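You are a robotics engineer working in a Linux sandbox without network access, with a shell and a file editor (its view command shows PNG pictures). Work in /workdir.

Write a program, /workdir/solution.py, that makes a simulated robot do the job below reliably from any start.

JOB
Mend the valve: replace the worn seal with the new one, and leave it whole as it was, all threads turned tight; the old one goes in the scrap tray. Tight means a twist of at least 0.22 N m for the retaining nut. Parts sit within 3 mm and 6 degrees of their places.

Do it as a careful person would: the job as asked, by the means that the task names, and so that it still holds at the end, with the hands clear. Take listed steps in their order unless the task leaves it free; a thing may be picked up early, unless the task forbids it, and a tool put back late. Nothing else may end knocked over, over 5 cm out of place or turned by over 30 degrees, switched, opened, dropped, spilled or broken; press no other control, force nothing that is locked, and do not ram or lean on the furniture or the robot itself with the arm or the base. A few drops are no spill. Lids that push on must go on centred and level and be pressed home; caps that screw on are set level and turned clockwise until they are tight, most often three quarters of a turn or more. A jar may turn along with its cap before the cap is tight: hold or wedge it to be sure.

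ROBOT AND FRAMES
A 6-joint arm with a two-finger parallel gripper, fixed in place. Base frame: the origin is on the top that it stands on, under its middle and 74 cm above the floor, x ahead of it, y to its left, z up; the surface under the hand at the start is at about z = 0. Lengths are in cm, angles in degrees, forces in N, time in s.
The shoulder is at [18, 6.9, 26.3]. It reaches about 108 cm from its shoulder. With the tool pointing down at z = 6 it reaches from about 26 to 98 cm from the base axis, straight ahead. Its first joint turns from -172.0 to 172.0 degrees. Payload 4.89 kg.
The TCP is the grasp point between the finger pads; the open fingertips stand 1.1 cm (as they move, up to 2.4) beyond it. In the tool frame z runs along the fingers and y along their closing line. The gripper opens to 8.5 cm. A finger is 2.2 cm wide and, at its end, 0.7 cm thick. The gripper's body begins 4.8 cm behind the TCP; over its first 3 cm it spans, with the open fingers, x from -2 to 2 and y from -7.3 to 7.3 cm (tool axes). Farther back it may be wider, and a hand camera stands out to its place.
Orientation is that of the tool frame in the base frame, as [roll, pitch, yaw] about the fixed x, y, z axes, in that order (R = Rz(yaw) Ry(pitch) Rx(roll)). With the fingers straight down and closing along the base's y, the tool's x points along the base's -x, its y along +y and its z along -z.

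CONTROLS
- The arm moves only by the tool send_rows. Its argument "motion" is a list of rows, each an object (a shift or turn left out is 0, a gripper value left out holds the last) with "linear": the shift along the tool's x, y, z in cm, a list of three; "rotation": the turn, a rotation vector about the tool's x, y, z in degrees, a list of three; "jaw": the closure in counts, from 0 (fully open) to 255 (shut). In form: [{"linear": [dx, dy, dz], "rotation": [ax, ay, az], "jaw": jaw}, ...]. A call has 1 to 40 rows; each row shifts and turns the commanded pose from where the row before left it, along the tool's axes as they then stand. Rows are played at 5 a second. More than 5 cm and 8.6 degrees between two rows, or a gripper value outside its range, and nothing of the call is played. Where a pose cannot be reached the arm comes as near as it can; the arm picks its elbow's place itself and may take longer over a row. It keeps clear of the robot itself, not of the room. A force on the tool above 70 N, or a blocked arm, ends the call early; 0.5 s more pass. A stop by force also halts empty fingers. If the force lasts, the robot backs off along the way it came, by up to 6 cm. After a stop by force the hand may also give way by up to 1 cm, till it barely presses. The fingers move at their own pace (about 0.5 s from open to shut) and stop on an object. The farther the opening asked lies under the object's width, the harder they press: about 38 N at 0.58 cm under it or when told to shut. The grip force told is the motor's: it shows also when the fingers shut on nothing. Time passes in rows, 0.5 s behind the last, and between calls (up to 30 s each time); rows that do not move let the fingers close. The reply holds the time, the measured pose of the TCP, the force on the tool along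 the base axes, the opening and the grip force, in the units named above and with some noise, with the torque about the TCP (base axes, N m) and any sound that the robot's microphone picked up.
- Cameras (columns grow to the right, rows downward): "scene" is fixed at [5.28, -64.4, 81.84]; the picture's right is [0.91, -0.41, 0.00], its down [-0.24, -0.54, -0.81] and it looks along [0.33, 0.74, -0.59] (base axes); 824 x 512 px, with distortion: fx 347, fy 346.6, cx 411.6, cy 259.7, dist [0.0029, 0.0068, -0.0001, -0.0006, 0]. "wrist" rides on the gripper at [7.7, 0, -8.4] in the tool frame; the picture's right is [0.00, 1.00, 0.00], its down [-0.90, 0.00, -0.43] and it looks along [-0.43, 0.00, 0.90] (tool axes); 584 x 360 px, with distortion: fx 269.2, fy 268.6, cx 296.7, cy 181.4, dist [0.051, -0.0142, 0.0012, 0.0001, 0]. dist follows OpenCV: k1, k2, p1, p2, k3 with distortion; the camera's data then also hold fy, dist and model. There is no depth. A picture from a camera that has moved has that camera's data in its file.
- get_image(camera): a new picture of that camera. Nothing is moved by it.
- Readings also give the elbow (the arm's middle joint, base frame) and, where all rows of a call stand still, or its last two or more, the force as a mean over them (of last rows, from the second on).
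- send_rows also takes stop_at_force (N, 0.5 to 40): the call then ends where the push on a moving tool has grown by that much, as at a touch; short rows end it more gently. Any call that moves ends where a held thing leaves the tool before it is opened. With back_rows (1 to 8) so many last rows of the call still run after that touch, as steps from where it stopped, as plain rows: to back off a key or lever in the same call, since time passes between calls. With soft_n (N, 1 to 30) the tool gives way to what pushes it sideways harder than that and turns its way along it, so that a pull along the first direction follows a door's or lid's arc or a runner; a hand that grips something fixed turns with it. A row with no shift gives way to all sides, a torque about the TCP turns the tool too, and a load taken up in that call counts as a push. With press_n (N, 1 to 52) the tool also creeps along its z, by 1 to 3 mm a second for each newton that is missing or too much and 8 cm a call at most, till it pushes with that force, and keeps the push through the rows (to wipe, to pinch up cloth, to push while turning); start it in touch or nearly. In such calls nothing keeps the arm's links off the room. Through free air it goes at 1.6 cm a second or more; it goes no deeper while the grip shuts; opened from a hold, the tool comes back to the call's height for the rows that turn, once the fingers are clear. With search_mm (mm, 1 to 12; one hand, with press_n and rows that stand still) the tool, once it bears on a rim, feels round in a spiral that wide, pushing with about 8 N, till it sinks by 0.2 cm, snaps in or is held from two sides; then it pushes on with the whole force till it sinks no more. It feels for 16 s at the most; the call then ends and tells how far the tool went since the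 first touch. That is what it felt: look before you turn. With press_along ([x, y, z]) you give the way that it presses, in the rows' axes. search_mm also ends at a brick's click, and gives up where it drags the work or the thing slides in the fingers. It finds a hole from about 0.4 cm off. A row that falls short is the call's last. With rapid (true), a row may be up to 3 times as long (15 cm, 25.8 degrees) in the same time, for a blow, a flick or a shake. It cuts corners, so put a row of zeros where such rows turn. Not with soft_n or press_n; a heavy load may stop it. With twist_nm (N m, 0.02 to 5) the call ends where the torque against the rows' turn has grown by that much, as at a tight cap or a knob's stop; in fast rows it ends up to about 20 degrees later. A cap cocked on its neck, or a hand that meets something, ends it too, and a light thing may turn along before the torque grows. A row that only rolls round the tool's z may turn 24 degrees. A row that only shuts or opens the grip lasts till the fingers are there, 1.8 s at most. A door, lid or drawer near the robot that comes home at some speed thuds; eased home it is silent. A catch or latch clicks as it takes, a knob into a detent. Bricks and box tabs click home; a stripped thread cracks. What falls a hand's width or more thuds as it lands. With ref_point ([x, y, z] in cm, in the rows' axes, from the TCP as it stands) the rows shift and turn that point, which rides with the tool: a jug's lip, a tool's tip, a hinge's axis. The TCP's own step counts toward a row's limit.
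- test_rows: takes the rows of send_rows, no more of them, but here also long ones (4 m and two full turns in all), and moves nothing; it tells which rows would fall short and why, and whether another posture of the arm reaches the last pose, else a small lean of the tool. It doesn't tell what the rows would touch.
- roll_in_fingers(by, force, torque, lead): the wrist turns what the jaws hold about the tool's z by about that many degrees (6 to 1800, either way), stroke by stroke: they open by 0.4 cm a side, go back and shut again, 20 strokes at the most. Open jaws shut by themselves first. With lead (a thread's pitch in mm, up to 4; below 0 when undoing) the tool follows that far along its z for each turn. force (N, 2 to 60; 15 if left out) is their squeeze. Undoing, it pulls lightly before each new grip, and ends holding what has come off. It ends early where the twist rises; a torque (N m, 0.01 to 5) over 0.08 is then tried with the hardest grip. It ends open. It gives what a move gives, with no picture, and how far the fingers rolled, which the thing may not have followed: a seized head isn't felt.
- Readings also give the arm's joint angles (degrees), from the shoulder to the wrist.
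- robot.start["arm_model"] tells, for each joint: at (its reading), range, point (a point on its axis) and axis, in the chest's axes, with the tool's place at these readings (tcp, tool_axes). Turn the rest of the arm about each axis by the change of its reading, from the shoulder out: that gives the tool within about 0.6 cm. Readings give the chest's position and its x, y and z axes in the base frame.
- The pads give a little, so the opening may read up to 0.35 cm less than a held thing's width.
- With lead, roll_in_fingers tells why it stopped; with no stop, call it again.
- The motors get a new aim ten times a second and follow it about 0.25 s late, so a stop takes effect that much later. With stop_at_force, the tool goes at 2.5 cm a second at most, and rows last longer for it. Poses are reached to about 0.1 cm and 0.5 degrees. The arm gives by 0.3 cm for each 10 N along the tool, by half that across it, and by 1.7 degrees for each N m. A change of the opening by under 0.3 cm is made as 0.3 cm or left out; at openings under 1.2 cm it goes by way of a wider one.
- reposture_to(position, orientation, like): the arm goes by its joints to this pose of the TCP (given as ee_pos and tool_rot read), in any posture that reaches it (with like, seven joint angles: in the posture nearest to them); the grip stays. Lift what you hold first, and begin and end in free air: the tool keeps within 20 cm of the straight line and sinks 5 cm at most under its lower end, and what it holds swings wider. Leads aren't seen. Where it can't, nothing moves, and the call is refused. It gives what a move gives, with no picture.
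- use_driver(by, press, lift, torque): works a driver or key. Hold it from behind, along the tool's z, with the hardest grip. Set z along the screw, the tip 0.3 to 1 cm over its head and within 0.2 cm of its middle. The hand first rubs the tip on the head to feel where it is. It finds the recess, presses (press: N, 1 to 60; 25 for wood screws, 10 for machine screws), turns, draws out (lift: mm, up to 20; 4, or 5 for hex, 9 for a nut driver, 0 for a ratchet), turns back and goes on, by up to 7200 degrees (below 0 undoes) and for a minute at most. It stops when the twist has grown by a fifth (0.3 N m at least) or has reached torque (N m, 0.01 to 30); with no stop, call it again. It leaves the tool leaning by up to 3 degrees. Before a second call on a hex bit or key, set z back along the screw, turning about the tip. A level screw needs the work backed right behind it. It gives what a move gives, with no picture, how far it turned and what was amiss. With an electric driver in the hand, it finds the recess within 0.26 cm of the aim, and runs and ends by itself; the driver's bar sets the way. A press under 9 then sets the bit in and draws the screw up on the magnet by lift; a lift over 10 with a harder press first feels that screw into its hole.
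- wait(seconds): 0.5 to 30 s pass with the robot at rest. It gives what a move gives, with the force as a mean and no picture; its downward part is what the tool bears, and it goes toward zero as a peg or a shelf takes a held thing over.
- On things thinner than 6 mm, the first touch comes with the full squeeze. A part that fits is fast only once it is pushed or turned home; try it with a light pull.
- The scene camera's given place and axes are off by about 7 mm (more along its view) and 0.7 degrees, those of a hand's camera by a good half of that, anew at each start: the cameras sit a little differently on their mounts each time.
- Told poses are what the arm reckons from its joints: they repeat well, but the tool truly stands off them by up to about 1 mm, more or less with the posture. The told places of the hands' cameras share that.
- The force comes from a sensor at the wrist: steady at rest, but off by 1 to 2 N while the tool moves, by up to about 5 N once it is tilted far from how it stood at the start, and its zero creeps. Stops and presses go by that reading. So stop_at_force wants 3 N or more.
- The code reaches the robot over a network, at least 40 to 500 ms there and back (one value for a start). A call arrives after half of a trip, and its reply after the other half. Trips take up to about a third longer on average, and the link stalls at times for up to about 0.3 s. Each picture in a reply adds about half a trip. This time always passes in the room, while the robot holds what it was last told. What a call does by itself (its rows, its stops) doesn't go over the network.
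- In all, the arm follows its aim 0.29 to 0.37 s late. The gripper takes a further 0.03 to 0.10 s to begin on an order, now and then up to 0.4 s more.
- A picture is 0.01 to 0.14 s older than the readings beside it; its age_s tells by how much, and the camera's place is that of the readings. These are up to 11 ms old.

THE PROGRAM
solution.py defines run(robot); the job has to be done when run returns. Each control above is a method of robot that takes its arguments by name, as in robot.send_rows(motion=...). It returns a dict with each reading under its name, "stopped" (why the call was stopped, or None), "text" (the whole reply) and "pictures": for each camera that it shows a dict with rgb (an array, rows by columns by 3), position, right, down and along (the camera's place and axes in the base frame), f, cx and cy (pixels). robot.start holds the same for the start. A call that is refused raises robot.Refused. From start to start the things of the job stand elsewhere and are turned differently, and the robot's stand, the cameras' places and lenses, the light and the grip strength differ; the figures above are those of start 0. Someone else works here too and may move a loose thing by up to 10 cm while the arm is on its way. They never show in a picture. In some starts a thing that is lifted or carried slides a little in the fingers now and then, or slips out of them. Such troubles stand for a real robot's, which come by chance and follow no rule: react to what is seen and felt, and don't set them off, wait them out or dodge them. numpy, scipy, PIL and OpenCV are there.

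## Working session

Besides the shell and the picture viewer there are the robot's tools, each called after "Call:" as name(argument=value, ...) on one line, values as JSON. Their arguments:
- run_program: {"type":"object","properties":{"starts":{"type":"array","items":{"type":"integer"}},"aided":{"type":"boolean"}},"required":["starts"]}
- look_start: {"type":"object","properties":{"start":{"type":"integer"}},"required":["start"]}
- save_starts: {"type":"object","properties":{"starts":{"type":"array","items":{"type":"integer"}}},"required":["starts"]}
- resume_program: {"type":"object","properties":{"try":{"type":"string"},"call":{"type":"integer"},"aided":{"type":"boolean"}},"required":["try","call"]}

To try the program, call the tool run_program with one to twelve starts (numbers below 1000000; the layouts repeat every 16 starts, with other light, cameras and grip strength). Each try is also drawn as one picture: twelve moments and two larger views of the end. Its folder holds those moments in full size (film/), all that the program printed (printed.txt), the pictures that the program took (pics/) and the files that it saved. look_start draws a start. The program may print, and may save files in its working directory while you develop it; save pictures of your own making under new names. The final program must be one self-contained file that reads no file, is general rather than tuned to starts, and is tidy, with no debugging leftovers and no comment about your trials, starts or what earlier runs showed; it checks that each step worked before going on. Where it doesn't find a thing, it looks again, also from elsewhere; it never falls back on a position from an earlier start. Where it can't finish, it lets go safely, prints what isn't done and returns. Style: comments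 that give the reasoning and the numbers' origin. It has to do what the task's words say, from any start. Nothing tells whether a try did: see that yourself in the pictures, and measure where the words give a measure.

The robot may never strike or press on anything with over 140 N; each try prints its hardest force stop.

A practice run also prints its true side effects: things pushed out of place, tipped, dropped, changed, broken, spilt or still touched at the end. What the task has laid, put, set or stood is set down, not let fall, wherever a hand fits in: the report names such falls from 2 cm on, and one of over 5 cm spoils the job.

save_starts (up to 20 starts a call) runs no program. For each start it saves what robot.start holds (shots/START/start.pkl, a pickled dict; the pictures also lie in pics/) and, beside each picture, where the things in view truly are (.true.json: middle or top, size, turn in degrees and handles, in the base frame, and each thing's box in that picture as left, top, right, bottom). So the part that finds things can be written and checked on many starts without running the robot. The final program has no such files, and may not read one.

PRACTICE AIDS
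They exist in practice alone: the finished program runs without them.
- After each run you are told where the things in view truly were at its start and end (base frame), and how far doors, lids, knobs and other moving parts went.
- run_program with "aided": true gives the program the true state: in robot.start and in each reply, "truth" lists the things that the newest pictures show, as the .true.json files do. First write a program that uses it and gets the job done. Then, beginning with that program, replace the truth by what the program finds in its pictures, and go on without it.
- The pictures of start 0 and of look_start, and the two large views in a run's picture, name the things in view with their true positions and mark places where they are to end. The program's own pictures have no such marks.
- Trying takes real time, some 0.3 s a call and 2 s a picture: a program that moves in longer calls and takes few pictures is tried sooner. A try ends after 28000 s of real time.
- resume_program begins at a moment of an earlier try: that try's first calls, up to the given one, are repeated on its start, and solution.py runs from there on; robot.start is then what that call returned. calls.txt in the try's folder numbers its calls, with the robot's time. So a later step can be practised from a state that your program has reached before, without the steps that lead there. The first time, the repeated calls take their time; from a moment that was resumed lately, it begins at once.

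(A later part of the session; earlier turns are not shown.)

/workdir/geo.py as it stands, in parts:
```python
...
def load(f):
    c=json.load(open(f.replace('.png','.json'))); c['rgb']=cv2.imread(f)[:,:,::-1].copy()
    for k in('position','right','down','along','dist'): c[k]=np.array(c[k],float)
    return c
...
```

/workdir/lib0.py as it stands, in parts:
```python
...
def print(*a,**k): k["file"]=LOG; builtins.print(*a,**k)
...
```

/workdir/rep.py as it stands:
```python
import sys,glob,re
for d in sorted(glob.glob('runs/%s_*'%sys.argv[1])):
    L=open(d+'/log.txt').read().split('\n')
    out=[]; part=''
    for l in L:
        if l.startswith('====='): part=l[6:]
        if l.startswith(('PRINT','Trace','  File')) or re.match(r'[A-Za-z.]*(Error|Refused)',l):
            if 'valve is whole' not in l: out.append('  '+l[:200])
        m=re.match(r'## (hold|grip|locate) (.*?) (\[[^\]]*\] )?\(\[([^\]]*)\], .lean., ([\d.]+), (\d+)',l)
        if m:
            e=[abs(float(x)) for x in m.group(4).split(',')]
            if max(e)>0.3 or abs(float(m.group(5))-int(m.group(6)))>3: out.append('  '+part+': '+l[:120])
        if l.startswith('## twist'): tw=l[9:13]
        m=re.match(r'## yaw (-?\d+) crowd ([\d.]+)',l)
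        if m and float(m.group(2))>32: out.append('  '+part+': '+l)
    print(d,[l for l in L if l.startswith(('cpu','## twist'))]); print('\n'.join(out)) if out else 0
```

Call:
run_program(starts=[200,201,202,203,204,205,206,207,208,209,210,211], aided=false)

```text
start 200: the program ran to its end; ended at 1104 s after 385 calls; force stops 0; side effects: none; picture: runs/042_start200/film.png
truly, at the start (base frame, cm): new seal middle [74.3, 20.4, 0.8], turned -92.0 degrees; piston middle [60.0, 16.8, 9.2], turned 0.0 degrees; float middle [60.0, 16.8, 13.6], turned 0.0 degrees; retaining nut middle [60.0, 16.8, 16.7], turned 0.0 degrees; flush button middle [60.0, 16.8, 20.0], turned 0.0 degrees; worn seal middle [60.0, 16.8, 5.8], turned 0.0 degrees; valve scrap top [77.9, 6.2, 0.4], turned 88.0 degrees
truly, at the end (base frame, cm): new seal middle [60.0, 16.8, 5.8], turned -72.0 degrees; piston middle [60.0, 16.7, 9.2], turned 9.0 degrees; float middle [59.9, 16.8, 13.6], turned 0.0 degrees; retaining nut middle [60.0, 16.8, 16.7], turned -121.0 degrees; flush button middle [60.0, 16.8, 20.0], turned -37.0 degrees; worn seal middle [78.1, 6.2, 1.2], turned 42.0 degrees; valve scrap top [77.9, 6.2, 0.4], turned 88.0 degrees; scrap tray middle [77.9, 6.2, 1.1], turned 88.0 degrees
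retaining nut: it slipped out of the fingers; trying again
The valve is whole on its new seal, the nut is tight, and the worn seal lies in the scrap tray.

start 201: the program ran to its end; ended at 842 s after 296 calls; force stops 0; side effects: none; picture: runs/042_start201/film.png
truly, at the start (base frame, cm): new seal middle [77.9, -1.6, 0.8], turned 90.0 degrees; piston middle [50.0, 6.8, 9.2], turned 0.0 degrees; float middle [50.0, 6.8, 13.6], turned 0.0 degrees; retaining nut middle [50.0, 6.8, 16.7], turned 0.0 degrees; flush button middle [50.0, 6.8, 20.0], turned 0.0 degrees; worn seal middle [50.0, 6.8, 5.8], turned 0.0 degrees; valve scrap top [67.6, 11.2, 0.4], turned -132.0 degrees
truly, at the end (base frame, cm): new seal middle [50.0, 6.8, 5.8], turned 50.0 degrees; piston middle [50.0, 6.7, 9.2], turned 0.0 degrees; float middle [50.0, 6.8, 13.6], turned 30.0 degrees; retaining nut middle [50.0, 6.8, 16.7], turned 47.0 degrees; flush button middle [50.0, 6.8, 20.0], turned 10.0 degrees; worn seal middle [67.6, 11.2, 1.2], turned 46.0 degrees; valve scrap top [67.6, 11.2, 0.4], turned -132.0 degrees
The valve is whole on its new seal, the nut is tight, and the worn seal lies in the scrap tray.

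start 202: the program ran to its end; ended at 884 s after 282 calls; force stops 0; side effects: none; picture: runs/042_start202/film.png
truly, at the start (base frame, cm): new seal middle [48.6, -40.3, 0.8], turned 173.0 degrees; piston middle [40.2, -30.5, 9.2], turned -45.0 degrees; float middle [40.2, -30.5, 13.6], turned -45.0 degrees; retaining nut middle [40.2, -30.5, 16.7], turned -45.0 degrees; flush button middle [40.2, -30.5, 20.0], turned -45.0 degrees; worn seal middle [40.2, -30.5, 5.8], turned -45.0 degrees; valve scrap top [62.6, -51.2, 0.4], turned -67.0 degrees
truly, at the end (base frame, cm): new seal middle [40.1, -30.6, 5.8], turned -166.0 degrees; piston middle [40.2, -30.5, 9.2], turned -5.0 degrees; float middle [40.2, -30.6, 13.6], turned -65.0 degrees; retaining nut middle [40.2, -30.5, 16.8], turned 23.0 degrees; flush button middle [40.2, -30.5, 20.0], turned -25.0 degrees; worn seal middle [62.5, -51.3, 1.2], turned 5.0 degrees; valve scrap top [62.6, -51.2, 0.4], turned -67.0 degrees
The valve is whole on its new seal, the nut is tight, and the worn seal lies in the scrap tray.

start 203: the program ran to its end; ended at 1250 s after 482 calls; force stops 0; side effects: none; picture: runs/042_start203/film.png
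truly, at the start (base frame, cm): new seal middle [69.0, 13.8, 0.8], turned -11.0 degrees; piston middle [55.0, 6.8, 9.2], turned 0.0 degrees; float middle [55.0, 6.8, 13.6], turned 0.0 degrees; retaining nut middle [55.0, 6.8, 16.7], turned 0.0 degrees; flush button middle [55.0, 6.8, 20.0], turned 0.0 degrees; worn seal middle [55.0, 6.8, 5.8], turned 0.0 degrees; valve scrap top [84.2, 6.4, 0.4], turned -30.0 degrees
truly, at the end (base frame, cm): new seal middle [55.0, 6.8, 5.8], turned -109.0 degrees; piston middle [55.0, 6.8, 9.2], turned -1.0 degrees; float middle [55.1, 6.8, 13.6], turned -19.0 degrees; retaining nut middle [55.0, 6.8, 16.8], turned 60.0 degrees; flush button middle [55.0, 6.8, 20.0], turned 9.0 degrees; worn seal middle [84.3, 6.3, 1.2], turned 52.0 degrees; valve scrap top [84.2, 6.4, 0.4], turned -30.0 degrees
float: it slipped out of the fingers; trying again
new seal: the fingers are empty; trying again
float: it slipped out of the fingers; trying again
The valve is whole on its new seal, the nut is tight, and the worn seal lies in the scrap tray.

start 204: the program ran to its end; ended at 850 s after 293 calls; force stops 0; side effects: none; picture: runs/042_start204/film.png
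truly, at the start (base frame, cm): new seal middle [75.6, -2.1, 0.8], turned 150.0 degrees; piston middle [60.0, -8.2, 9.2], turned 0.0 degrees; float middle [60.0, -8.2, 13.6], turned 0.0 degrees; retaining nut middle [60.0, -8.2, 16.7], turned 0.0 degrees; flush button middle [60.0, -8.2, 20.0], turned 0.0 degrees; worn seal middle [60.0, -8.2, 5.8], turned 0.0 degrees; valve scrap top [78.8, -19.1, 0.4], turned -56.0 degrees; leaflet middle [64.9, 18.2, 13.3], turned -9.0 degrees
truly, at the end (base frame, cm): new seal middle [60.0, -8.2, 5.8], turned -178.0 degrees; piston middle [60.1, -8.2, 9.2], turned 9.0 degrees; float middle [60.1, -8.2, 13.6], turned 8.0 degrees; retaining nut middle [60.0, -8.2, 16.7], turned 60.0 degrees; flush button middle [60.0, -8.2, 20.0], turned 1.0 degrees; worn seal middle [78.7, -19.1, 1.2], turned 39.0 degrees; valve scrap top [78.9, -19.1, 0.4], turned -56.0 degrees
float: it is no longer where it was seen; trying again
The valve is whole on its new seal, the nut is tight, and the worn seal lies in the scrap tray.

start 205: the program ran to its end; ended at 828 s after 300 calls; force stops 0; side effects: none; picture: runs/042_start205/film.png
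truly, at the start (base frame, cm): new seal middle [67.7, -9.0, 0.8], turned -92.0 degrees; piston middle [55.0, -8.2, 9.2], turned 0.0 degrees; float middle [55.0, -8.2, 13.6], turned 0.0 degrees; retaining nut middle [55.0, -8.2, 16.7], turned 0.0 degrees; flush button middle [55.0, -8.2, 20.0], turned 0.0 degrees; worn seal middle [55.0, -8.2, 5.8], turned 0.0 degrees; valve scrap top [80.8, -16.1, 0.4], turned 33.0 degrees
truly, at the end (base frame, cm): new seal middle [55.0, -8.2, 5.8], turned -104.0 degrees; piston middle [55.1, -8.1, 9.2], turned -30.0 degrees; float middle [55.1, -8.2, 13.6], turned 20.0 degrees; retaining nut middle [55.0, -8.2, 16.8], turned 57.0 degrees; flush button middle [55.0, -8.2, 20.0], turned -1.0 degrees; worn seal middle [80.7, -16.2, 1.2], turned 37.0 degrees; valve scrap top [80.8, -16.1, 0.4], turned 33.0 degrees; scrap tray middle [80.8, -16.1, 1.1], turned 33.0 degrees
The valve is whole on its new seal, the nut is tight, and the worn seal lies in the scrap tray.

start 206: the program ran to its end; ended at 992 s after 343 calls; force stops 0; side effects: none; picture: runs/042_start206/film.png
truly, at the start (base frame, cm): new seal middle [71.4, -4.8, 0.8], turned -20.0 degrees; piston middle [55.0, -8.2, 9.2], turned 0.0 degrees; float middle [55.0, -8.2, 13.6], turned 0.0 degrees; retaining nut middle [55.0, -8.2, 16.7], turned 0.0 degrees; flush button middle [55.0, -8.2, 20.0], turned 0.0 degrees; worn seal middle [55.0, -8.2, 5.8], turned 0.0 degrees; valve scrap top [74.8, -17.1, 0.4], turned -159.0 degrees
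truly, at the end (base frame, cm): new seal middle [55.0, -8.2, 5.8], turned -69.0 degrees; piston middle [55.0, -8.3, 9.2], turned 0.0 degrees; float middle [55.0, -8.2, 13.6], turned 10.0 degrees; retaining nut middle [55.0, -8.2, 16.7], turned 54.0 degrees; flush button middle [55.0, -8.2, 20.0], turned 0.0 degrees; worn seal middle [74.7, -17.2, 1.2], turned 23.0 degrees; valve scrap top [74.8, -17.1, 0.4], turned -159.0 degrees
new seal: the fingers are empty; trying again
The valve is whole on its new seal, the nut is tight, and the worn seal lies in the scrap tray.

start 207: the program ran to its end; ended at 934 s after 299 calls; force stops 0; side effects: none; picture: runs/042_start207/film.png
truly, at the start (base frame, cm): new seal middle [72.8, 0.2, 0.8], turned -104.0 degrees; piston middle [55.0, 1.8, 9.2], turned 0.0 degrees; float middle [55.0, 1.8, 13.6], turned 0.0 degrees; retaining nut middle [55.0, 1.8, 16.7], turned 0.0 degrees; flush button middle [55.0, 1.8, 20.0], turned 0.0 degrees; worn seal middle [55.0, 1.8, 5.8], turned 0.0 degrees; valve scrap top [90.3, -2.2, 0.4], turned -21.0 degrees
truly, at the end (base frame, cm): new seal middle [55.0, 1.8, 5.8], turned -110.0 degrees; piston middle [54.9, 1.7, 9.2], turned -10.0 degrees; float middle [55.0, 1.8, 13.6], turned 24.0 degrees; retaining nut middle [55.0, 1.8, 16.8], turned 53.0 degrees; flush button middle [55.0, 1.8, 20.0], turned 10.0 degrees; worn seal middle [90.1, -2.1, 1.2], turned -23.0 degrees; valve scrap top [90.3, -2.2, 0.4], turned -21.0 degrees
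float: it is no longer where it was seen; trying again
The valve is whole on its new seal, the nut is tight, and the worn seal lies in the scrap tray.

start 208: the program ran to its end; ended at 1171 s after 481 calls; force stops 0; side effects: none; picture: runs/042_start208/film.png
truly, at the start (base frame, cm): new seal middle [65.3, -32.8, 0.8], turned 51.0 degrees; piston middle [54.3, -23.5, 9.2], turned -45.0 degrees; float middle [54.3, -23.5, 13.6], turned -45.0 degrees; retaining nut middle [54.3, -23.5, 16.7], turned -45.0 degrees; flush button middle [54.3, -23.5, 20.0], turned -45.0 degrees; worn seal middle [54.3, -23.5, 5.8], turned -45.0 degrees; valve scrap top [78.5, -43.2, 0.4], turned -44.0 degrees
truly, at the end (base frame, cm): new seal middle [54.3, -23.5, 5.8], turned 38.0 degrees; piston middle [54.3, -23.4, 9.2], turned -15.0 degrees; float middle [54.4, -23.5, 13.6], turned -45.0 degrees; retaining nut middle [54.3, -23.5, 16.7], turned 1.0 degrees; flush button middle [54.3, -23.5, 20.0], turned -35.0 degrees; worn seal middle [78.3, -43.3, 1.2], turned -42.0 degrees; valve scrap top [78.5, -43.2, 0.4], turned -44.0 degrees
new seal: the fingers are empty; trying again
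new seal: the fingers are empty; trying again
The valve is whole on its new seal, the nut is tight, and the worn seal lies in the scrap tray.

start 209: the program ran to its end; ended at 880 s after 287 calls; force stops 0; side effects: none; picture: runs/042_start209/film.png
truly, at the start (base frame, cm): new seal middle [72.7, 1.6, 0.8], turned 11.0 degrees; piston middle [55.0, 6.8, 9.2], turned 0.0 degrees; float middle [55.0, 6.8, 13.6], turned 0.0 degrees; retaining nut middle [55.0, 6.8, 16.7], turned 0.0 degrees; flush button middle [55.0, 6.8, 20.0], turned 0.0 degrees; worn seal middle [55.0, 6.8, 5.8], turned 0.0 degrees; valve scrap top [85.0, 13.6, 0.4], turned -25.0 degrees; leaflet middle [62.9, 35.8, 13.3], turned -2.0 degrees
truly, at the end (base frame, cm): new seal middle [55.0, 6.8, 5.8], turned 17.0 degrees; piston middle [55.1, 6.8, 9.2], turned 20.0 degrees; float middle [55.0, 6.9, 13.6], turned 17.0 degrees; retaining nut middle [55.0, 6.8, 16.8], turned 64.0 degrees; flush button middle [55.0, 6.8, 20.0], turned 10.0 degrees; worn seal middle [85.1, 13.6, 1.2], turned -2.0 degrees; valve scrap top [85.0, 13.6, 0.4], turned -25.0 degrees
float: it is no longer where it was seen; trying again
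The valve is whole on its new seal, the nut is tight, and the worn seal lies in the scrap tray.

start 210: the program ran to its end; ended at 976 s after 367 calls; force stops 0; side effects: none; picture: runs/042_start210/film.png
truly, at the start (base frame, cm): new seal middle [73.9, 3.7, 0.8], turned -126.0 degrees; piston middle [55.0, 6.8, 9.2], turned 0.0 degrees; float middle [55.0, 6.8, 13.6], turned 0.0 degrees; retaining nut middle [55.0, 6.8, 16.7], turned 0.0 degrees; flush button middle [55.0, 6.8, 20.0], turned 0.0 degrees; worn seal middle [55.0, 6.8, 5.8], turned 0.0 degrees; valve scrap top [90.5, 6.6, 0.4], turned 16.0 degrees
truly, at the end (base frame, cm): new seal middle [55.0, 6.8, 5.8], turned -122.0 degrees; piston middle [55.0, 6.9, 9.2], turned 19.0 degrees; float middle [55.0, 6.8, 13.6], turned -40.0 degrees; retaining nut middle [55.0, 6.8, 16.8], turned 61.0 degrees; flush button middle [55.0, 6.8, 20.0], turned -31.0 degrees; worn seal middle [90.5, 6.5, 1.2], turned -18.0 degrees; valve scrap top [90.5, 6.6, 0.4], turned 16.0 degrees; leaflet middle [57.7, 28.7, 13.3], turned -8.0 degrees
new seal: the fingers are empty; trying again
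new seal: it has slid in the fingers; trying again
The valve is whole on its new seal, the nut is tight, and the worn seal lies in the scrap tray.

start 211: the program ran to its end; ended at 897 s after 295 calls; force stops 0; side effects: none; picture: runs/042_start211/film.png
truly, at the start (base frame, cm): new seal middle [76.8, 4.2, 0.8], turned -28.0 degrees; piston middle [55.0, -3.2, 9.2], turned 0.0 degrees; float middle [55.0, -3.2, 13.6], turned 0.0 degrees; retaining nut middle [55.0, -3.2, 16.7], turned 0.0 degrees; flush button middle [55.0, -3.2, 20.0], turned 0.0 degrees; worn seal middle [55.0, -3.2, 5.8], turned 0.0 degrees; valve scrap top [83.3, -13.2, 0.4], turned 5.0 degrees; leaflet middle [56.2, 28.4, 13.3], turned 12.0 degrees
truly, at the end (base frame, cm): new seal middle [55.0, -3.2, 5.8], turned -34.0 degrees; piston middle [55.0, -3.2, 9.2], turned 28.0 degrees; float middle [55.0, -3.2, 13.6], turned 20.0 degrees; retaining nut middle [55.0, -3.2, 16.7], turned 63.0 degrees; flush button middle [55.0, -3.2, 20.0], turned -11.0 degrees; worn seal middle [83.1, -13.2, 1.2], turned 22.0 degrees; valve scrap top [83.3, -13.2, 0.4], turned 5.0 degrees
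piston: it is no longer where it was seen; trying again
The valve is whole on its new seal, the nut is tight, and the worn seal lies in the scrap tray.
```

```bash
cd /workdir && python3 rep.py 042; ls runs/042_start210 runs/042_start210/film; ls runs/042_start210/pics | tail -5
```

```text
runs/042_start200 ['## twist 0.77', 'cpu 31.892527762999997']
  PRINT retaining nut: it slipped out of the fingers; trying again
runs/042_start201 ['## twist 0.66', 'cpu 18.78927926']
runs/042_start202 ['## twist 0.47000000000000003', 'cpu 18.902038169']
runs/042_start203 ['## twist 0.6', 'cpu 53.078164228']
  PRINT float: it slipped out of the fingers; trying again
  PRINT new seal: the fingers are empty; trying again
  PRINT float: it slipped out of the fingers; trying again
runs/042_start204 ['## twist 0.69', 'cpu 18.172662847']
  PRINT float: it is no longer where it was seen; trying again
runs/042_start205 ['## twist 0.57', 'cpu 18.707181645']
runs/042_start206 ['## twist 0.5', 'cpu 27.328166234']
  PRINT new seal: the fingers are empty; trying again
runs/042_start207 ['## twist 0.76', 'cpu 20.184533956000003']
  PRINT float: it is no longer where it was seen; trying again
runs/042_start208 ['## twist 0.54', 'cpu 48.389332062']
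  PRINT new seal: the fingers are empty; trying again
  PRINT new seal: the fingers are empty; trying again
runs/042_start209 ['## twist 0.48', 'cpu 18.57266996']
  PRINT float: it is no longer where it was seen; trying again
runs/042_start210 ['## twist 0.47', 'cpu 30.873231411']
  PRINT new seal: the fingers are empty; trying again
  PRINT new seal: it has slid in the fingers; trying again
runs/042_start211 ['## twist 0.59', 'cpu 21.014486027']
  PRINT piston: it is no longer where it was seen; trying again
runs/042_start210:
calls.txt
film
film.png
log.txt
meta.json
pics
printed.txt
solution.py

runs/042_start210/film:
00_0s.png
01_29s.png
02_41s.png
03_64s.png
04_85s.png
05_299s.png
06_352s.png
07_449s.png
08_526s.png
09_654s.png
10_814s.png
11_976s.png
376_wrist.png
384_wrist.json
384_wrist.png
400_wrist.json
400_wrist.png
```

View /workdir/runs/042_start210/film.png

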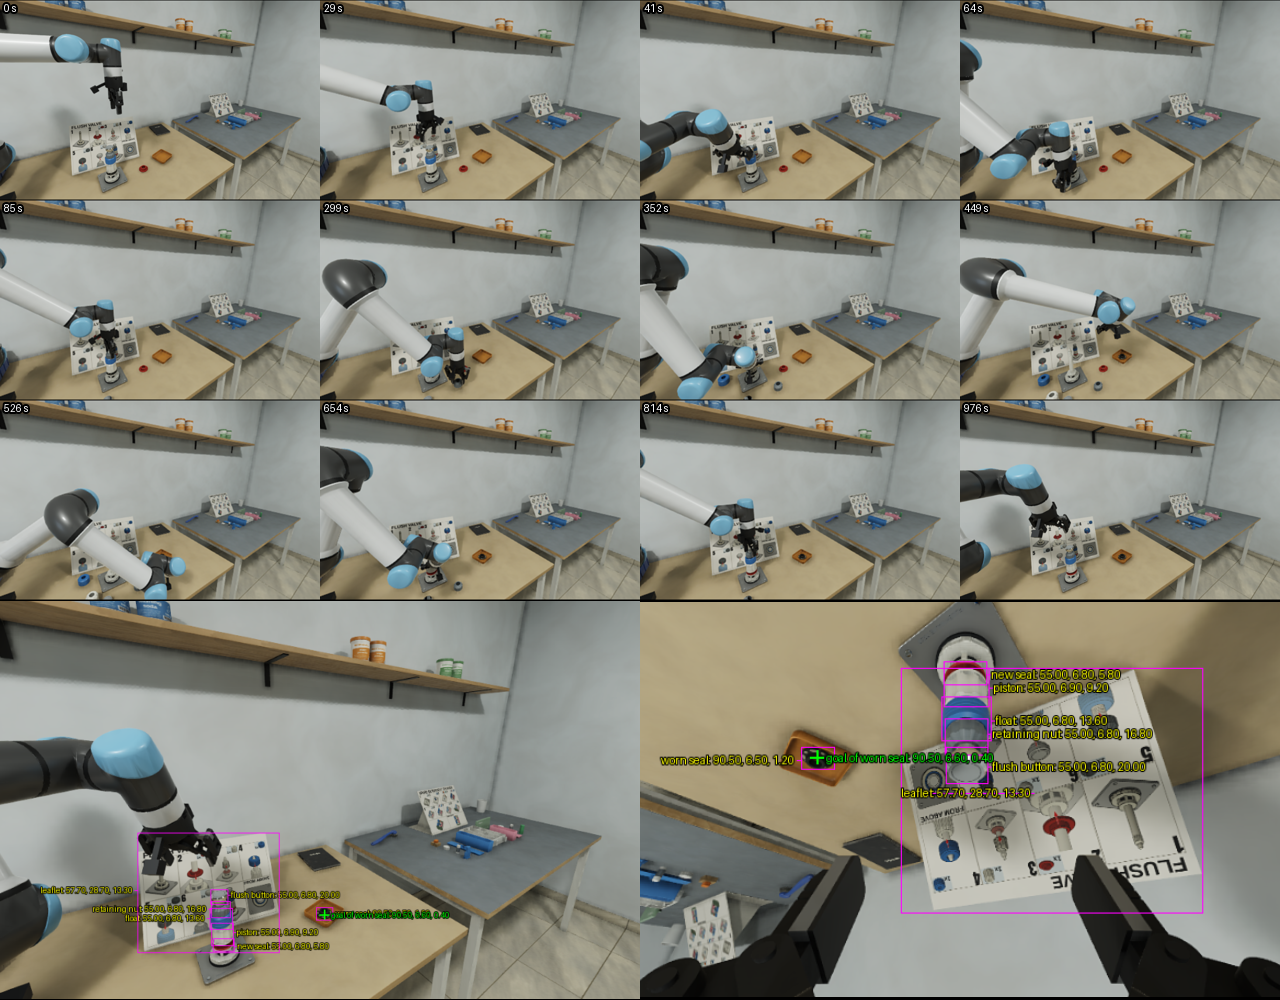

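```bash
cd /workdir && for s in 203 206 208 210; do echo "=== $s"; grep -n -B12 -A3 "fingers are empty" runs/042_start$s/log.txt | cut -c1-170; done
```

```text
=== 203
169-165 look_at/look_from 509.2 [67.18, 8.07, 30.04] F [-0.2, 0.6, -0.4] Tz -0.01 w 8.51   
170-166 look ['look_from', 'look']
171-## locate new seal [69.01, 13.65, 0.0] None
172-## yaw 85 crowd 1.7
173-169 take_standing/travel 514.5 [69.49, 9.83, 9.96] F [0.8, 0.1, -0.2] Tz 0.1 w 8.51   
174-170 look ['take_standing', 'look']
175-171 take_standing/jaws 516.7 [69.49, 9.83, 9.97] F [0.6, -0.0, 0.0] Tz 0.1 w 5.64   
176-172 take_standing/go 520.8 [69.05, 12.92, 2.97] F [0.0, 0.0, -0.2] Tz 0.02 w 5.64   
177-## grip new seal None
178-173 grip/jaws 522.4 [69.05, 12.92, 2.97] F [0.2, 0.4, -0.2] Tz 0.05 w 3.14   
179-174 take_standing/go 524.5 [69.12, 12.88, 10.0] F [0.4, 0.3, -0.4] Tz 0.04 w 3.14   
180-175 look ['take_standing', 'look']
181:PRINT new seal: the fingers are empty; trying again
182-176 clear_hand/jaws 526.7 [69.12, 12.88, 9.98] F [0.5, 0.2, -0.4] Tz 0.06 w 4.65   
183-177 clear_hand/shift 535.2 [69.08, 12.85, 27.96] F [0.6, 0.3, 0.1] Tz 0.06 w 4.65   
184-## yaw 75 crowd 0.0
=== 206
137-126 look_at/look_from 437.2 [68.03, -9.76, 30.1] F [-0.0, 0.6, 0.1] Tz 0.0 w 8.51   
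138-127 look ['look_from', 'look']
139-## locate new seal [71.42, -4.85, 0.0] None
140-## yaw -15 crowd 5.0
141-130 take_standing/travel 443.2 [67.88, -3.61, 9.85] F [-1.4, -1.0, 1.6] Tz 0.2 w 8.51   
142-131 look ['take_standing', 'look']
143-132 take_standing/jaws 445.2 [67.87, -3.61, 9.85] F [-1.4, -1.1, 1.8] Tz 0.21 w 5.64   
144-133 take_standing/go 449.2 [70.55, -4.6, 3.03] F [-1.4, -0.6, 1.6] Tz 0.15 w 5.64   
145-## grip new seal None
146-134 grip/jaws 450.9 [70.55, -4.59, 3.03] F [-1.6, -1.0, 1.2] Tz 0.19 w 3.12   
147-135 take_standing/go 452.9 [70.59, -4.59, 10.02] F [-1.5, -1.2, 0.8] Tz 0.2 w 3.12   
148-136 look ['take_standing', 'look']
149:PRINT new seal: the fingers are empty; trying again
150-137 clear_hand/jaws 455.2 [70.59, -4.59, 10.0] F [-1.5, -1.1, 1.0] Tz 0.17 w 4.64   
151-138 clear_hand/shift 463.7 [70.58, -4.55, 28.09] F [-1.3, -1.3, 1.0] Tz 0.22 w 4.64   
152-## yaw 65 crowd 0.0
=== 208
141-130 look_at/look_from 419.5 [60.19, -35.84, 29.91] F [-0.4, -0.3, -0.2] Tz 0.01 w 8.47   
142-131 look ['look_from', 'look']
143-## locate new seal [65.26, -32.79, 0.0] None
144-## yaw 105 crowd 2.0
145-134 take_standing/travel 424.8 [64.28, -36.33, 9.97] F [-1.3, -0.7, -0.5] Tz -0.1 w 8.47   
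146-135 look ['take_standing', 'look']
147-136 take_standing/jaws 426.5 [64.27, -36.34, 9.97] F [-1.4, -0.7, -0.5] Tz -0.07 w 5.61   
148-137 take_standing/go 430.4 [65.12, -33.61, 3.06] F [-1.5, -0.7, -0.5] Tz -0.11 w 5.61   
149-## grip new seal None
150-138 grip/jaws 432.0 [65.1, -33.61, 2.95] F [-1.6, -0.6, -0.5] Tz -0.12 w 3.08   
151-139 take_standing/go 433.9 [65.16, -33.58, 10.01] F [-1.6, -0.5, -1.4] Tz -0.16 w 3.08   
152-140 look ['take_standing', 'look']
153:PRINT new seal: the fingers are empty; trying again
154-141 clear_hand/jaws 435.9 [65.16, -33.58, 9.99] F [-1.7, -0.5, -1.4] Tz -0.17 w 4.6   
155-142 clear_hand/shift 444.2 [65.14, -33.63, 28.01] F [-1.8, -0.7, -1.4] Tz -0.17 w 4.6   
156-## yaw 85 crowd 0.0
--
206-202 take_standing/jaws 541.1 [68.14, -29.76, 10.01] F [-1.9, 0.3, -0.8] Tz -0.17 w 5.61   
207-203 take_standing/go 545.1 [69.93, -27.38, 3.01] F [-1.9, -0.2, -0.4] Tz -0.11 w 5.61   
208-## grip new seal None
209-204 grip/jaws 546.6 [69.94, -27.4, 3.05] F [-1.6, -0.3, 0.3] Tz -0.13 w 3.17   
210-205 take_standing/go 548.6 [69.89, -27.44, 10.01] F [-1.6, 0.0, -1.5] Tz -0.16 w 3.12   
211-206 look ['take_standing', 'look']
212-## hold new seal None
213-## yaw 105 crowd 12.7
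214-208 carry/go 550.1 [69.89, -27.44, 12.03] F [-1.6, -0.1, -1.8] Tz -0.13 w 3.12   
215-210 put_on/carry 553.7 [54.06, -24.16, 25.21] F [-1.0, -1.2, -1.2] Tz -0.09 w 3.08  ['heard: thud'] 
216-## carry
217-211 look ['put_on', 'look']
218:PRINT new seal: the fingers are empty; trying again
219-212 clear_hand/jaws 555.7 [54.07, -24.16, 25.2] F [-1.0, -0.9, -1.3] Tz -0.07 w 4.6   
220-213 clear_hand/shift 558.0 [54.08, -24.14, 27.97] F [-1.4, -0.7, -1.2] Tz -0.13 w 4.6   
221-## yaw 85 crowd 0.0
=== 210
137-126 look_at/look_from 423.9 [71.24, -1.74, 29.98] F [0.3, -0.1, -0.0] Tz 0.01 w 8.44   
138-127 look ['look_from', 'look']
139-## locate new seal [73.91, 3.65, 0.0] None
140-## yaw 95 crowd 2.0
141-130 take_standing/travel 429.1 [74.41, -0.16, 9.91] F [1.3, -0.9, -1.8] Tz 0.11 w 8.44   
142-131 look ['take_standing', 'look']
143-132 take_standing/jaws 431.0 [74.41, -0.16, 9.91] F [1.1, -1.1, -1.6] Tz 0.07 w 5.62   
144-133 take_standing/go 435.0 [73.98, 2.89, 3.06] F [1.2, -1.0, -2.0] Tz 0.09 w 5.62   
145-## grip new seal None
146-134 grip/jaws 436.7 [73.99, 2.89, 3.09] F [0.8, -1.3, -1.5] Tz 0.08 w 2.96   
147-135 take_standing/go 438.7 [73.97, 2.91, 10.03] F [1.2, -1.4, -2.5] Tz 0.08 w 3.23   
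148-136 look ['take_standing', 'look']
149:PRINT new seal: the fingers are empty; trying again
150-137 clear_hand/jaws 440.8 [73.97, 2.91, 10.01] F [1.1, -1.3, -2.6] Tz 0.06 w 4.71   
151-138 clear_hand/shift 449.1 [73.95, 2.91, 28.06] F [0.9, -1.2, -2.7] Tz 0.07 w 4.71   
152-## yaw 45 crowd 0.0
```

```bash
cd /workdir && cat > t47.py <<'E'
import json,glob,sys,cv2,numpy as np
rows=[]
for s,calls in ((203,(170,175)),(206,(131,136)),(208,(135,140)),(210,(131,136))):
    d='runs/042_start%d'%s; M=json.load(open(d+'/meta.json')); P=sorted(p for p in glob.glob(d+'/pics/*.png') if not p.split('/')[-1].startswith('000'))
    print(len(M),len(P))
    rows.append(np.hstack([cv2.imread(P[[m['call'] for m in M].index(c)]) for c in calls]))
cv2.imwrite('v/empty042.png',np.vstack(rows))
E
python3 t47.py; for s in 203 206 208 210; do grep "## locate new seal" runs/042_start$s/log.txt; echo; done
```

```text
94 94
60 60
94 94
61 61
## locate new seal [69.01, 13.65, 0.0] None
## locate new seal [66.62, 9.2, 0.07] None

## locate new seal [71.42, -4.85, 0.0] None
## locate new seal [80.19, -1.41, -0.04] None

## locate new seal [65.26, -32.79, 0.0] None
## locate new seal [70.43, -26.72, -0.1] None
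## locate new seal [68.47, -32.45, 1.48] None
## locate new seal [60.91, -46.77, -0.09] None

## locate new seal [73.91, 3.65, 0.0] None
## locate new seal [73.86, 3.78, -0.07] None
## locate new seal [79.13, -5.13, -0.11] None
```

View /workdir/v/empty042.png

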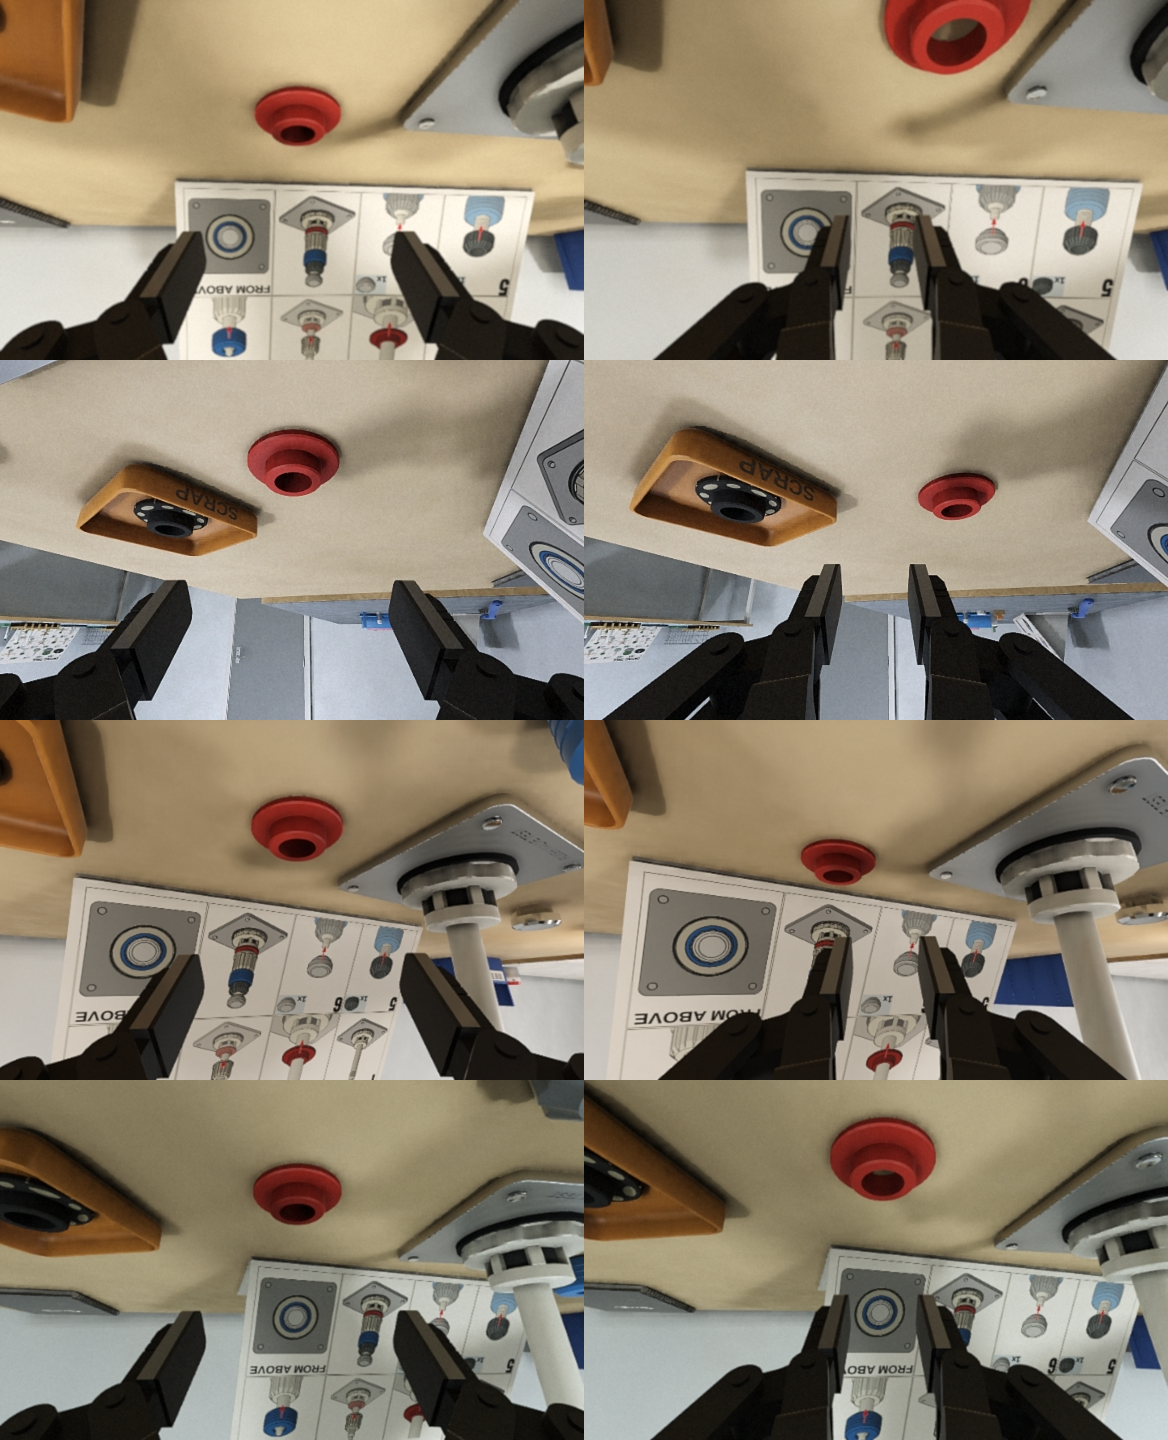

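```bash
cd /workdir && for s in 183 187 191; do echo "=== $s"; cat runs/041_start$s/printed.txt | cut -c1-160; done; grep -n -B8 -A2 "fell short" runs/041_start187/log.txt | cut -c1-190 | head -70
```

```text
=== 183
flush button: the hand met something; trying again
flush button: the hand met something; trying again
flush button: the hand met something; trying again
flush button: the hand met something; trying again
flush button: the hand met something; trying again
=== 187
flush button: the hand met something; trying again
flush button: the arm fell short; trying again
flush button: the arm fell short; trying again
flush button: the arm fell short; trying again
flush button: the arm fell short; trying again
flush button: the arm fell short; trying again
flush button: the hand has no room to take it; trying again
flush button: the hand met something; trying again
flush button: the hand met something; trying again
flush button: the hand has no room to take it; trying again
flush button: the hand has no room to take it; trying again
flush button: the hand has no room to take it; trying again
flush button: the hand has no room to take it; trying again
flush button: the hand has no room to take it; trying again
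GIVEUP flush button the flush button failed 8 times
=== 191
flush button: the hand met something; trying again
flush button: the hand met something; trying again
flush button: the hand met something; trying again
flush button: the hand met something; trying again
flush button: the hand met something; trying again
flush button: the hand met something; trying again
GIVEUP flush button the flush button is nowhere to be seen
154-162 take_fallen/go 165.9 [102.5, 34.23, 5.15] F [-1.4, 1.1, -0.3] Tz -0.14 w 4.32 ([0.5, 0.4, -1.4], 1)  stopped in row 6: the arm was blocked (forearm on 
155-PRINT flush button: the hand met something; trying again
156-163 clear_hand/shift 172.0 [102.48, 34.17, 18.24] F [-2.0, 1.0, -0.7] Tz -0.2 w 4.32 ([0.4, 0.4, -1.4], 1) ['out of reach, approached as far as the arm can: row 14 (row '] 
157-164 test would fall short: row 1, 2 (row 1: joint 3 at its end (1 is at the shoulder); short by 4.7 cm and 15.0 degrees
158-165 test would fall short: row 1, 2 (row 1: joint 3 at its end (1 is at the shoulder); short by 7.0 cm and 15.0 degrees
159-166 test would fall short: row 1, 2 (row 1: joint 3 at its end (1 is at the shoulder); short by 11.1 cm and 15.0 degree
160-167 persist/clear_hand 173.1 [102.34, 34.13, 18.35] F [-1.9, 0.6, -1.1] Tz -0.16 w 4.32 ([0.5, 0.4, -1.5], 1) ['out of reach, approached as far as the arm can: row 1 (row 1'] 
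161-168 persist/clear_hand 174.1 [102.26, 34.07, 18.41] F [-1.7, 0.7, -1.1] Tz -0.14 w 4.32 ([0.4, 0.4, -1.4], 1) ['out of reach, approached as far as the arm can: row 1 (row 1'] 
162:PRINT flush button: the arm fell short; trying again
163-169 clear_hand/shift 175.8 [102.1, 34.07, 20.34] F [-1.8, 0.8, -1.2] Tz -0.16 w 4.32 ([0.5, 0.3, -1.4], 1) ['out of reach, approached as far as the arm can: row 3 (row 3'] 
164-170 test would fall short: row 1, 2 (row 1: joint 3 at its end (1 is at the shoulder); short by 3.7 cm and 15.0 degrees
165-171 test would fall short: row 1, 2 (row 1: joint 3 at its end (1 is at the shoulder); short by 6.3 cm and 15.0 degrees
166-172 test would fall short: row 1, 2 (row 1: joint 3 at its end (1 is at the shoulder); short by 10.7 cm and 15.0 degree
167-173 persist/clear_hand 176.9 [102.07, 33.98, 20.45] F [-1.9, 0.6, -1.0] Tz -0.15 w 4.32 ([0.4, 0.4, -1.4], 1) ['out of reach, approached as far as the arm can: row 1 (row 1'] 
168-174 persist/clear_hand 177.8 [101.92, 33.96, 20.53] F [-1.3, 0.8, -0.5] Tz -0.12 w 4.32 ([0.5, 0.3, -1.4], 1) ['out of reach, approached as far as the arm can: row 1 (row 1'] 
169:PRINT flush button: the arm fell short; trying again
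170-175 clear_hand/shift 179.5 [101.72, 33.94, 22.37] F [-1.5, 0.9, -0.9] Tz -0.15 w 4.32 ([0.5, 0.4, -1.4], 1) ['out of reach, approached as far as the arm can: row 3 (row 3'] 
171-176 test would fall short: row 1 (row 1: joint 3 at its end (1 is at the shoulder); short by 5.6 cm and 29.0 degrees; n
172-177 test would fall short: row 1 (row 1: joint 3 at its end (1 is at the shoulder); short by 11.5 cm and 29.0 degrees; 
173-178 test would fall short: row 1, 2 (row 1: joint 3 at its end (1 is at the shoulder); short by 10.4 cm and 15.0 degree
174-179 persist/clear_hand 180.8 [101.66, 33.91, 22.43] F [-1.2, 1.1, -0.6] Tz -0.13 w 4.32 ([0.4, 0.4, -1.4], 1) ['out of reach, approached as far as the arm can: row 1 (row 1'] 
175-180 persist/clear_hand 181.8 [101.65, 33.92, 22.43] F [-1.0, 1.1, -0.7] Tz -0.13 w 4.32 ([0.4, 0.4, -1.4], 1) ['out of reach, approached as far as the arm can: row 1 (row 1'] 
176:PRINT flush button: the arm fell short; trying again
177-181 clear_hand/shift 183.4 [101.39, 33.84, 24.29] F [-1.7, 1.1, -1.1] Tz -0.17 w 4.32 ([0.4, 0.4, -1.4], 1) ['out of reach, approached as far as the arm can: row 3 (row 3'] 
178-182 test would fall short: row 1 (row 1: joint 3 at its end (1 is at the shoulder); short by 3.7 cm and 29.0 degrees; n
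179-183 test would fall short: row 1 (row 1: joint 3 at its end (1 is at the shoulder); short by 10.7 cm and 29.0 degrees; 
180-184 test would fall short: row 1, 2 (row 1: joint 3 at its end (1 is at the shoulder); short by 10.2 cm and 15.0 degree
181-185 persist/clear_hand 184.8 [101.25, 33.81, 24.39] F [-1.6, 0.9, -0.8] Tz -0.14 w 4.32 ([0.5, 0.4, -1.4], 1) ['out of reach, approached as far as the arm can: row 1 (row 1'] 
182-186 persist/clear_hand 185.8 [101.2, 33.75, 24.35] F [-1.7, 1.0, -0.9] Tz -0.15 w 4.32 ([0.5, 0.4, -1.5], 1) ['out of reach, approached as far as the arm can: row 1 (row 1'] 
183:PRINT flush button: the arm fell short; trying again
184-187 clear_hand/shift 187.4 [100.95, 33.68, 26.16] F [-2.2, 1.1, -1.4] Tz -0.19 w 4.32 ([0.5, 0.3, -1.5], 1) ['out of reach, approached as far as the arm can: row 3 (row 3'] 
185-188 test would fall short: row 1 (row 1: joint 3 at its end (1 is at the shoulder); short by 1.8 cm and 29.0 degrees; n
186-189 test would fall short: row 1 (row 1: joint 3 at its end (1 is at the shoulder); short by 10.2 cm and 29.0 degrees; 
187-190 test would fall short: row 1, 2 (row 1: joint 3 at its end (1 is at the shoulder); short by 10.0 cm and 15.0 degree
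188-191 persist/clear_hand 188.6 [100.96, 33.68, 26.16] F [-2.2, 1.2, -1.0] Tz -0.2 w 4.32 ([0.4, 0.3, -1.5], 1) ['out of reach, approached as far as the arm can: row 1 (row 1'] 
189-192 persist/clear_hand 189.5 [100.81, 33.66, 26.14] F [-1.7, 0.8, -1.0] Tz -0.15 w 4.32 ([0.5, 0.3, -1.4], 2) ['out of reach, approached as far as the arm can: row 1 (row 1'] 
190:PRINT flush button: the arm fell short; trying again
191-193 clear_hand/shift 190.9 [100.7, 33.6, 27.14] F [-1.6, 1.0, -0.5] Tz -0.16 w 4.32 ([0.4, 0.4, -1.4], 2) ['out of reach, approached as far as the arm can: row 2 (row 2'] 
192-194 look ['clear_hand', 'look']
```

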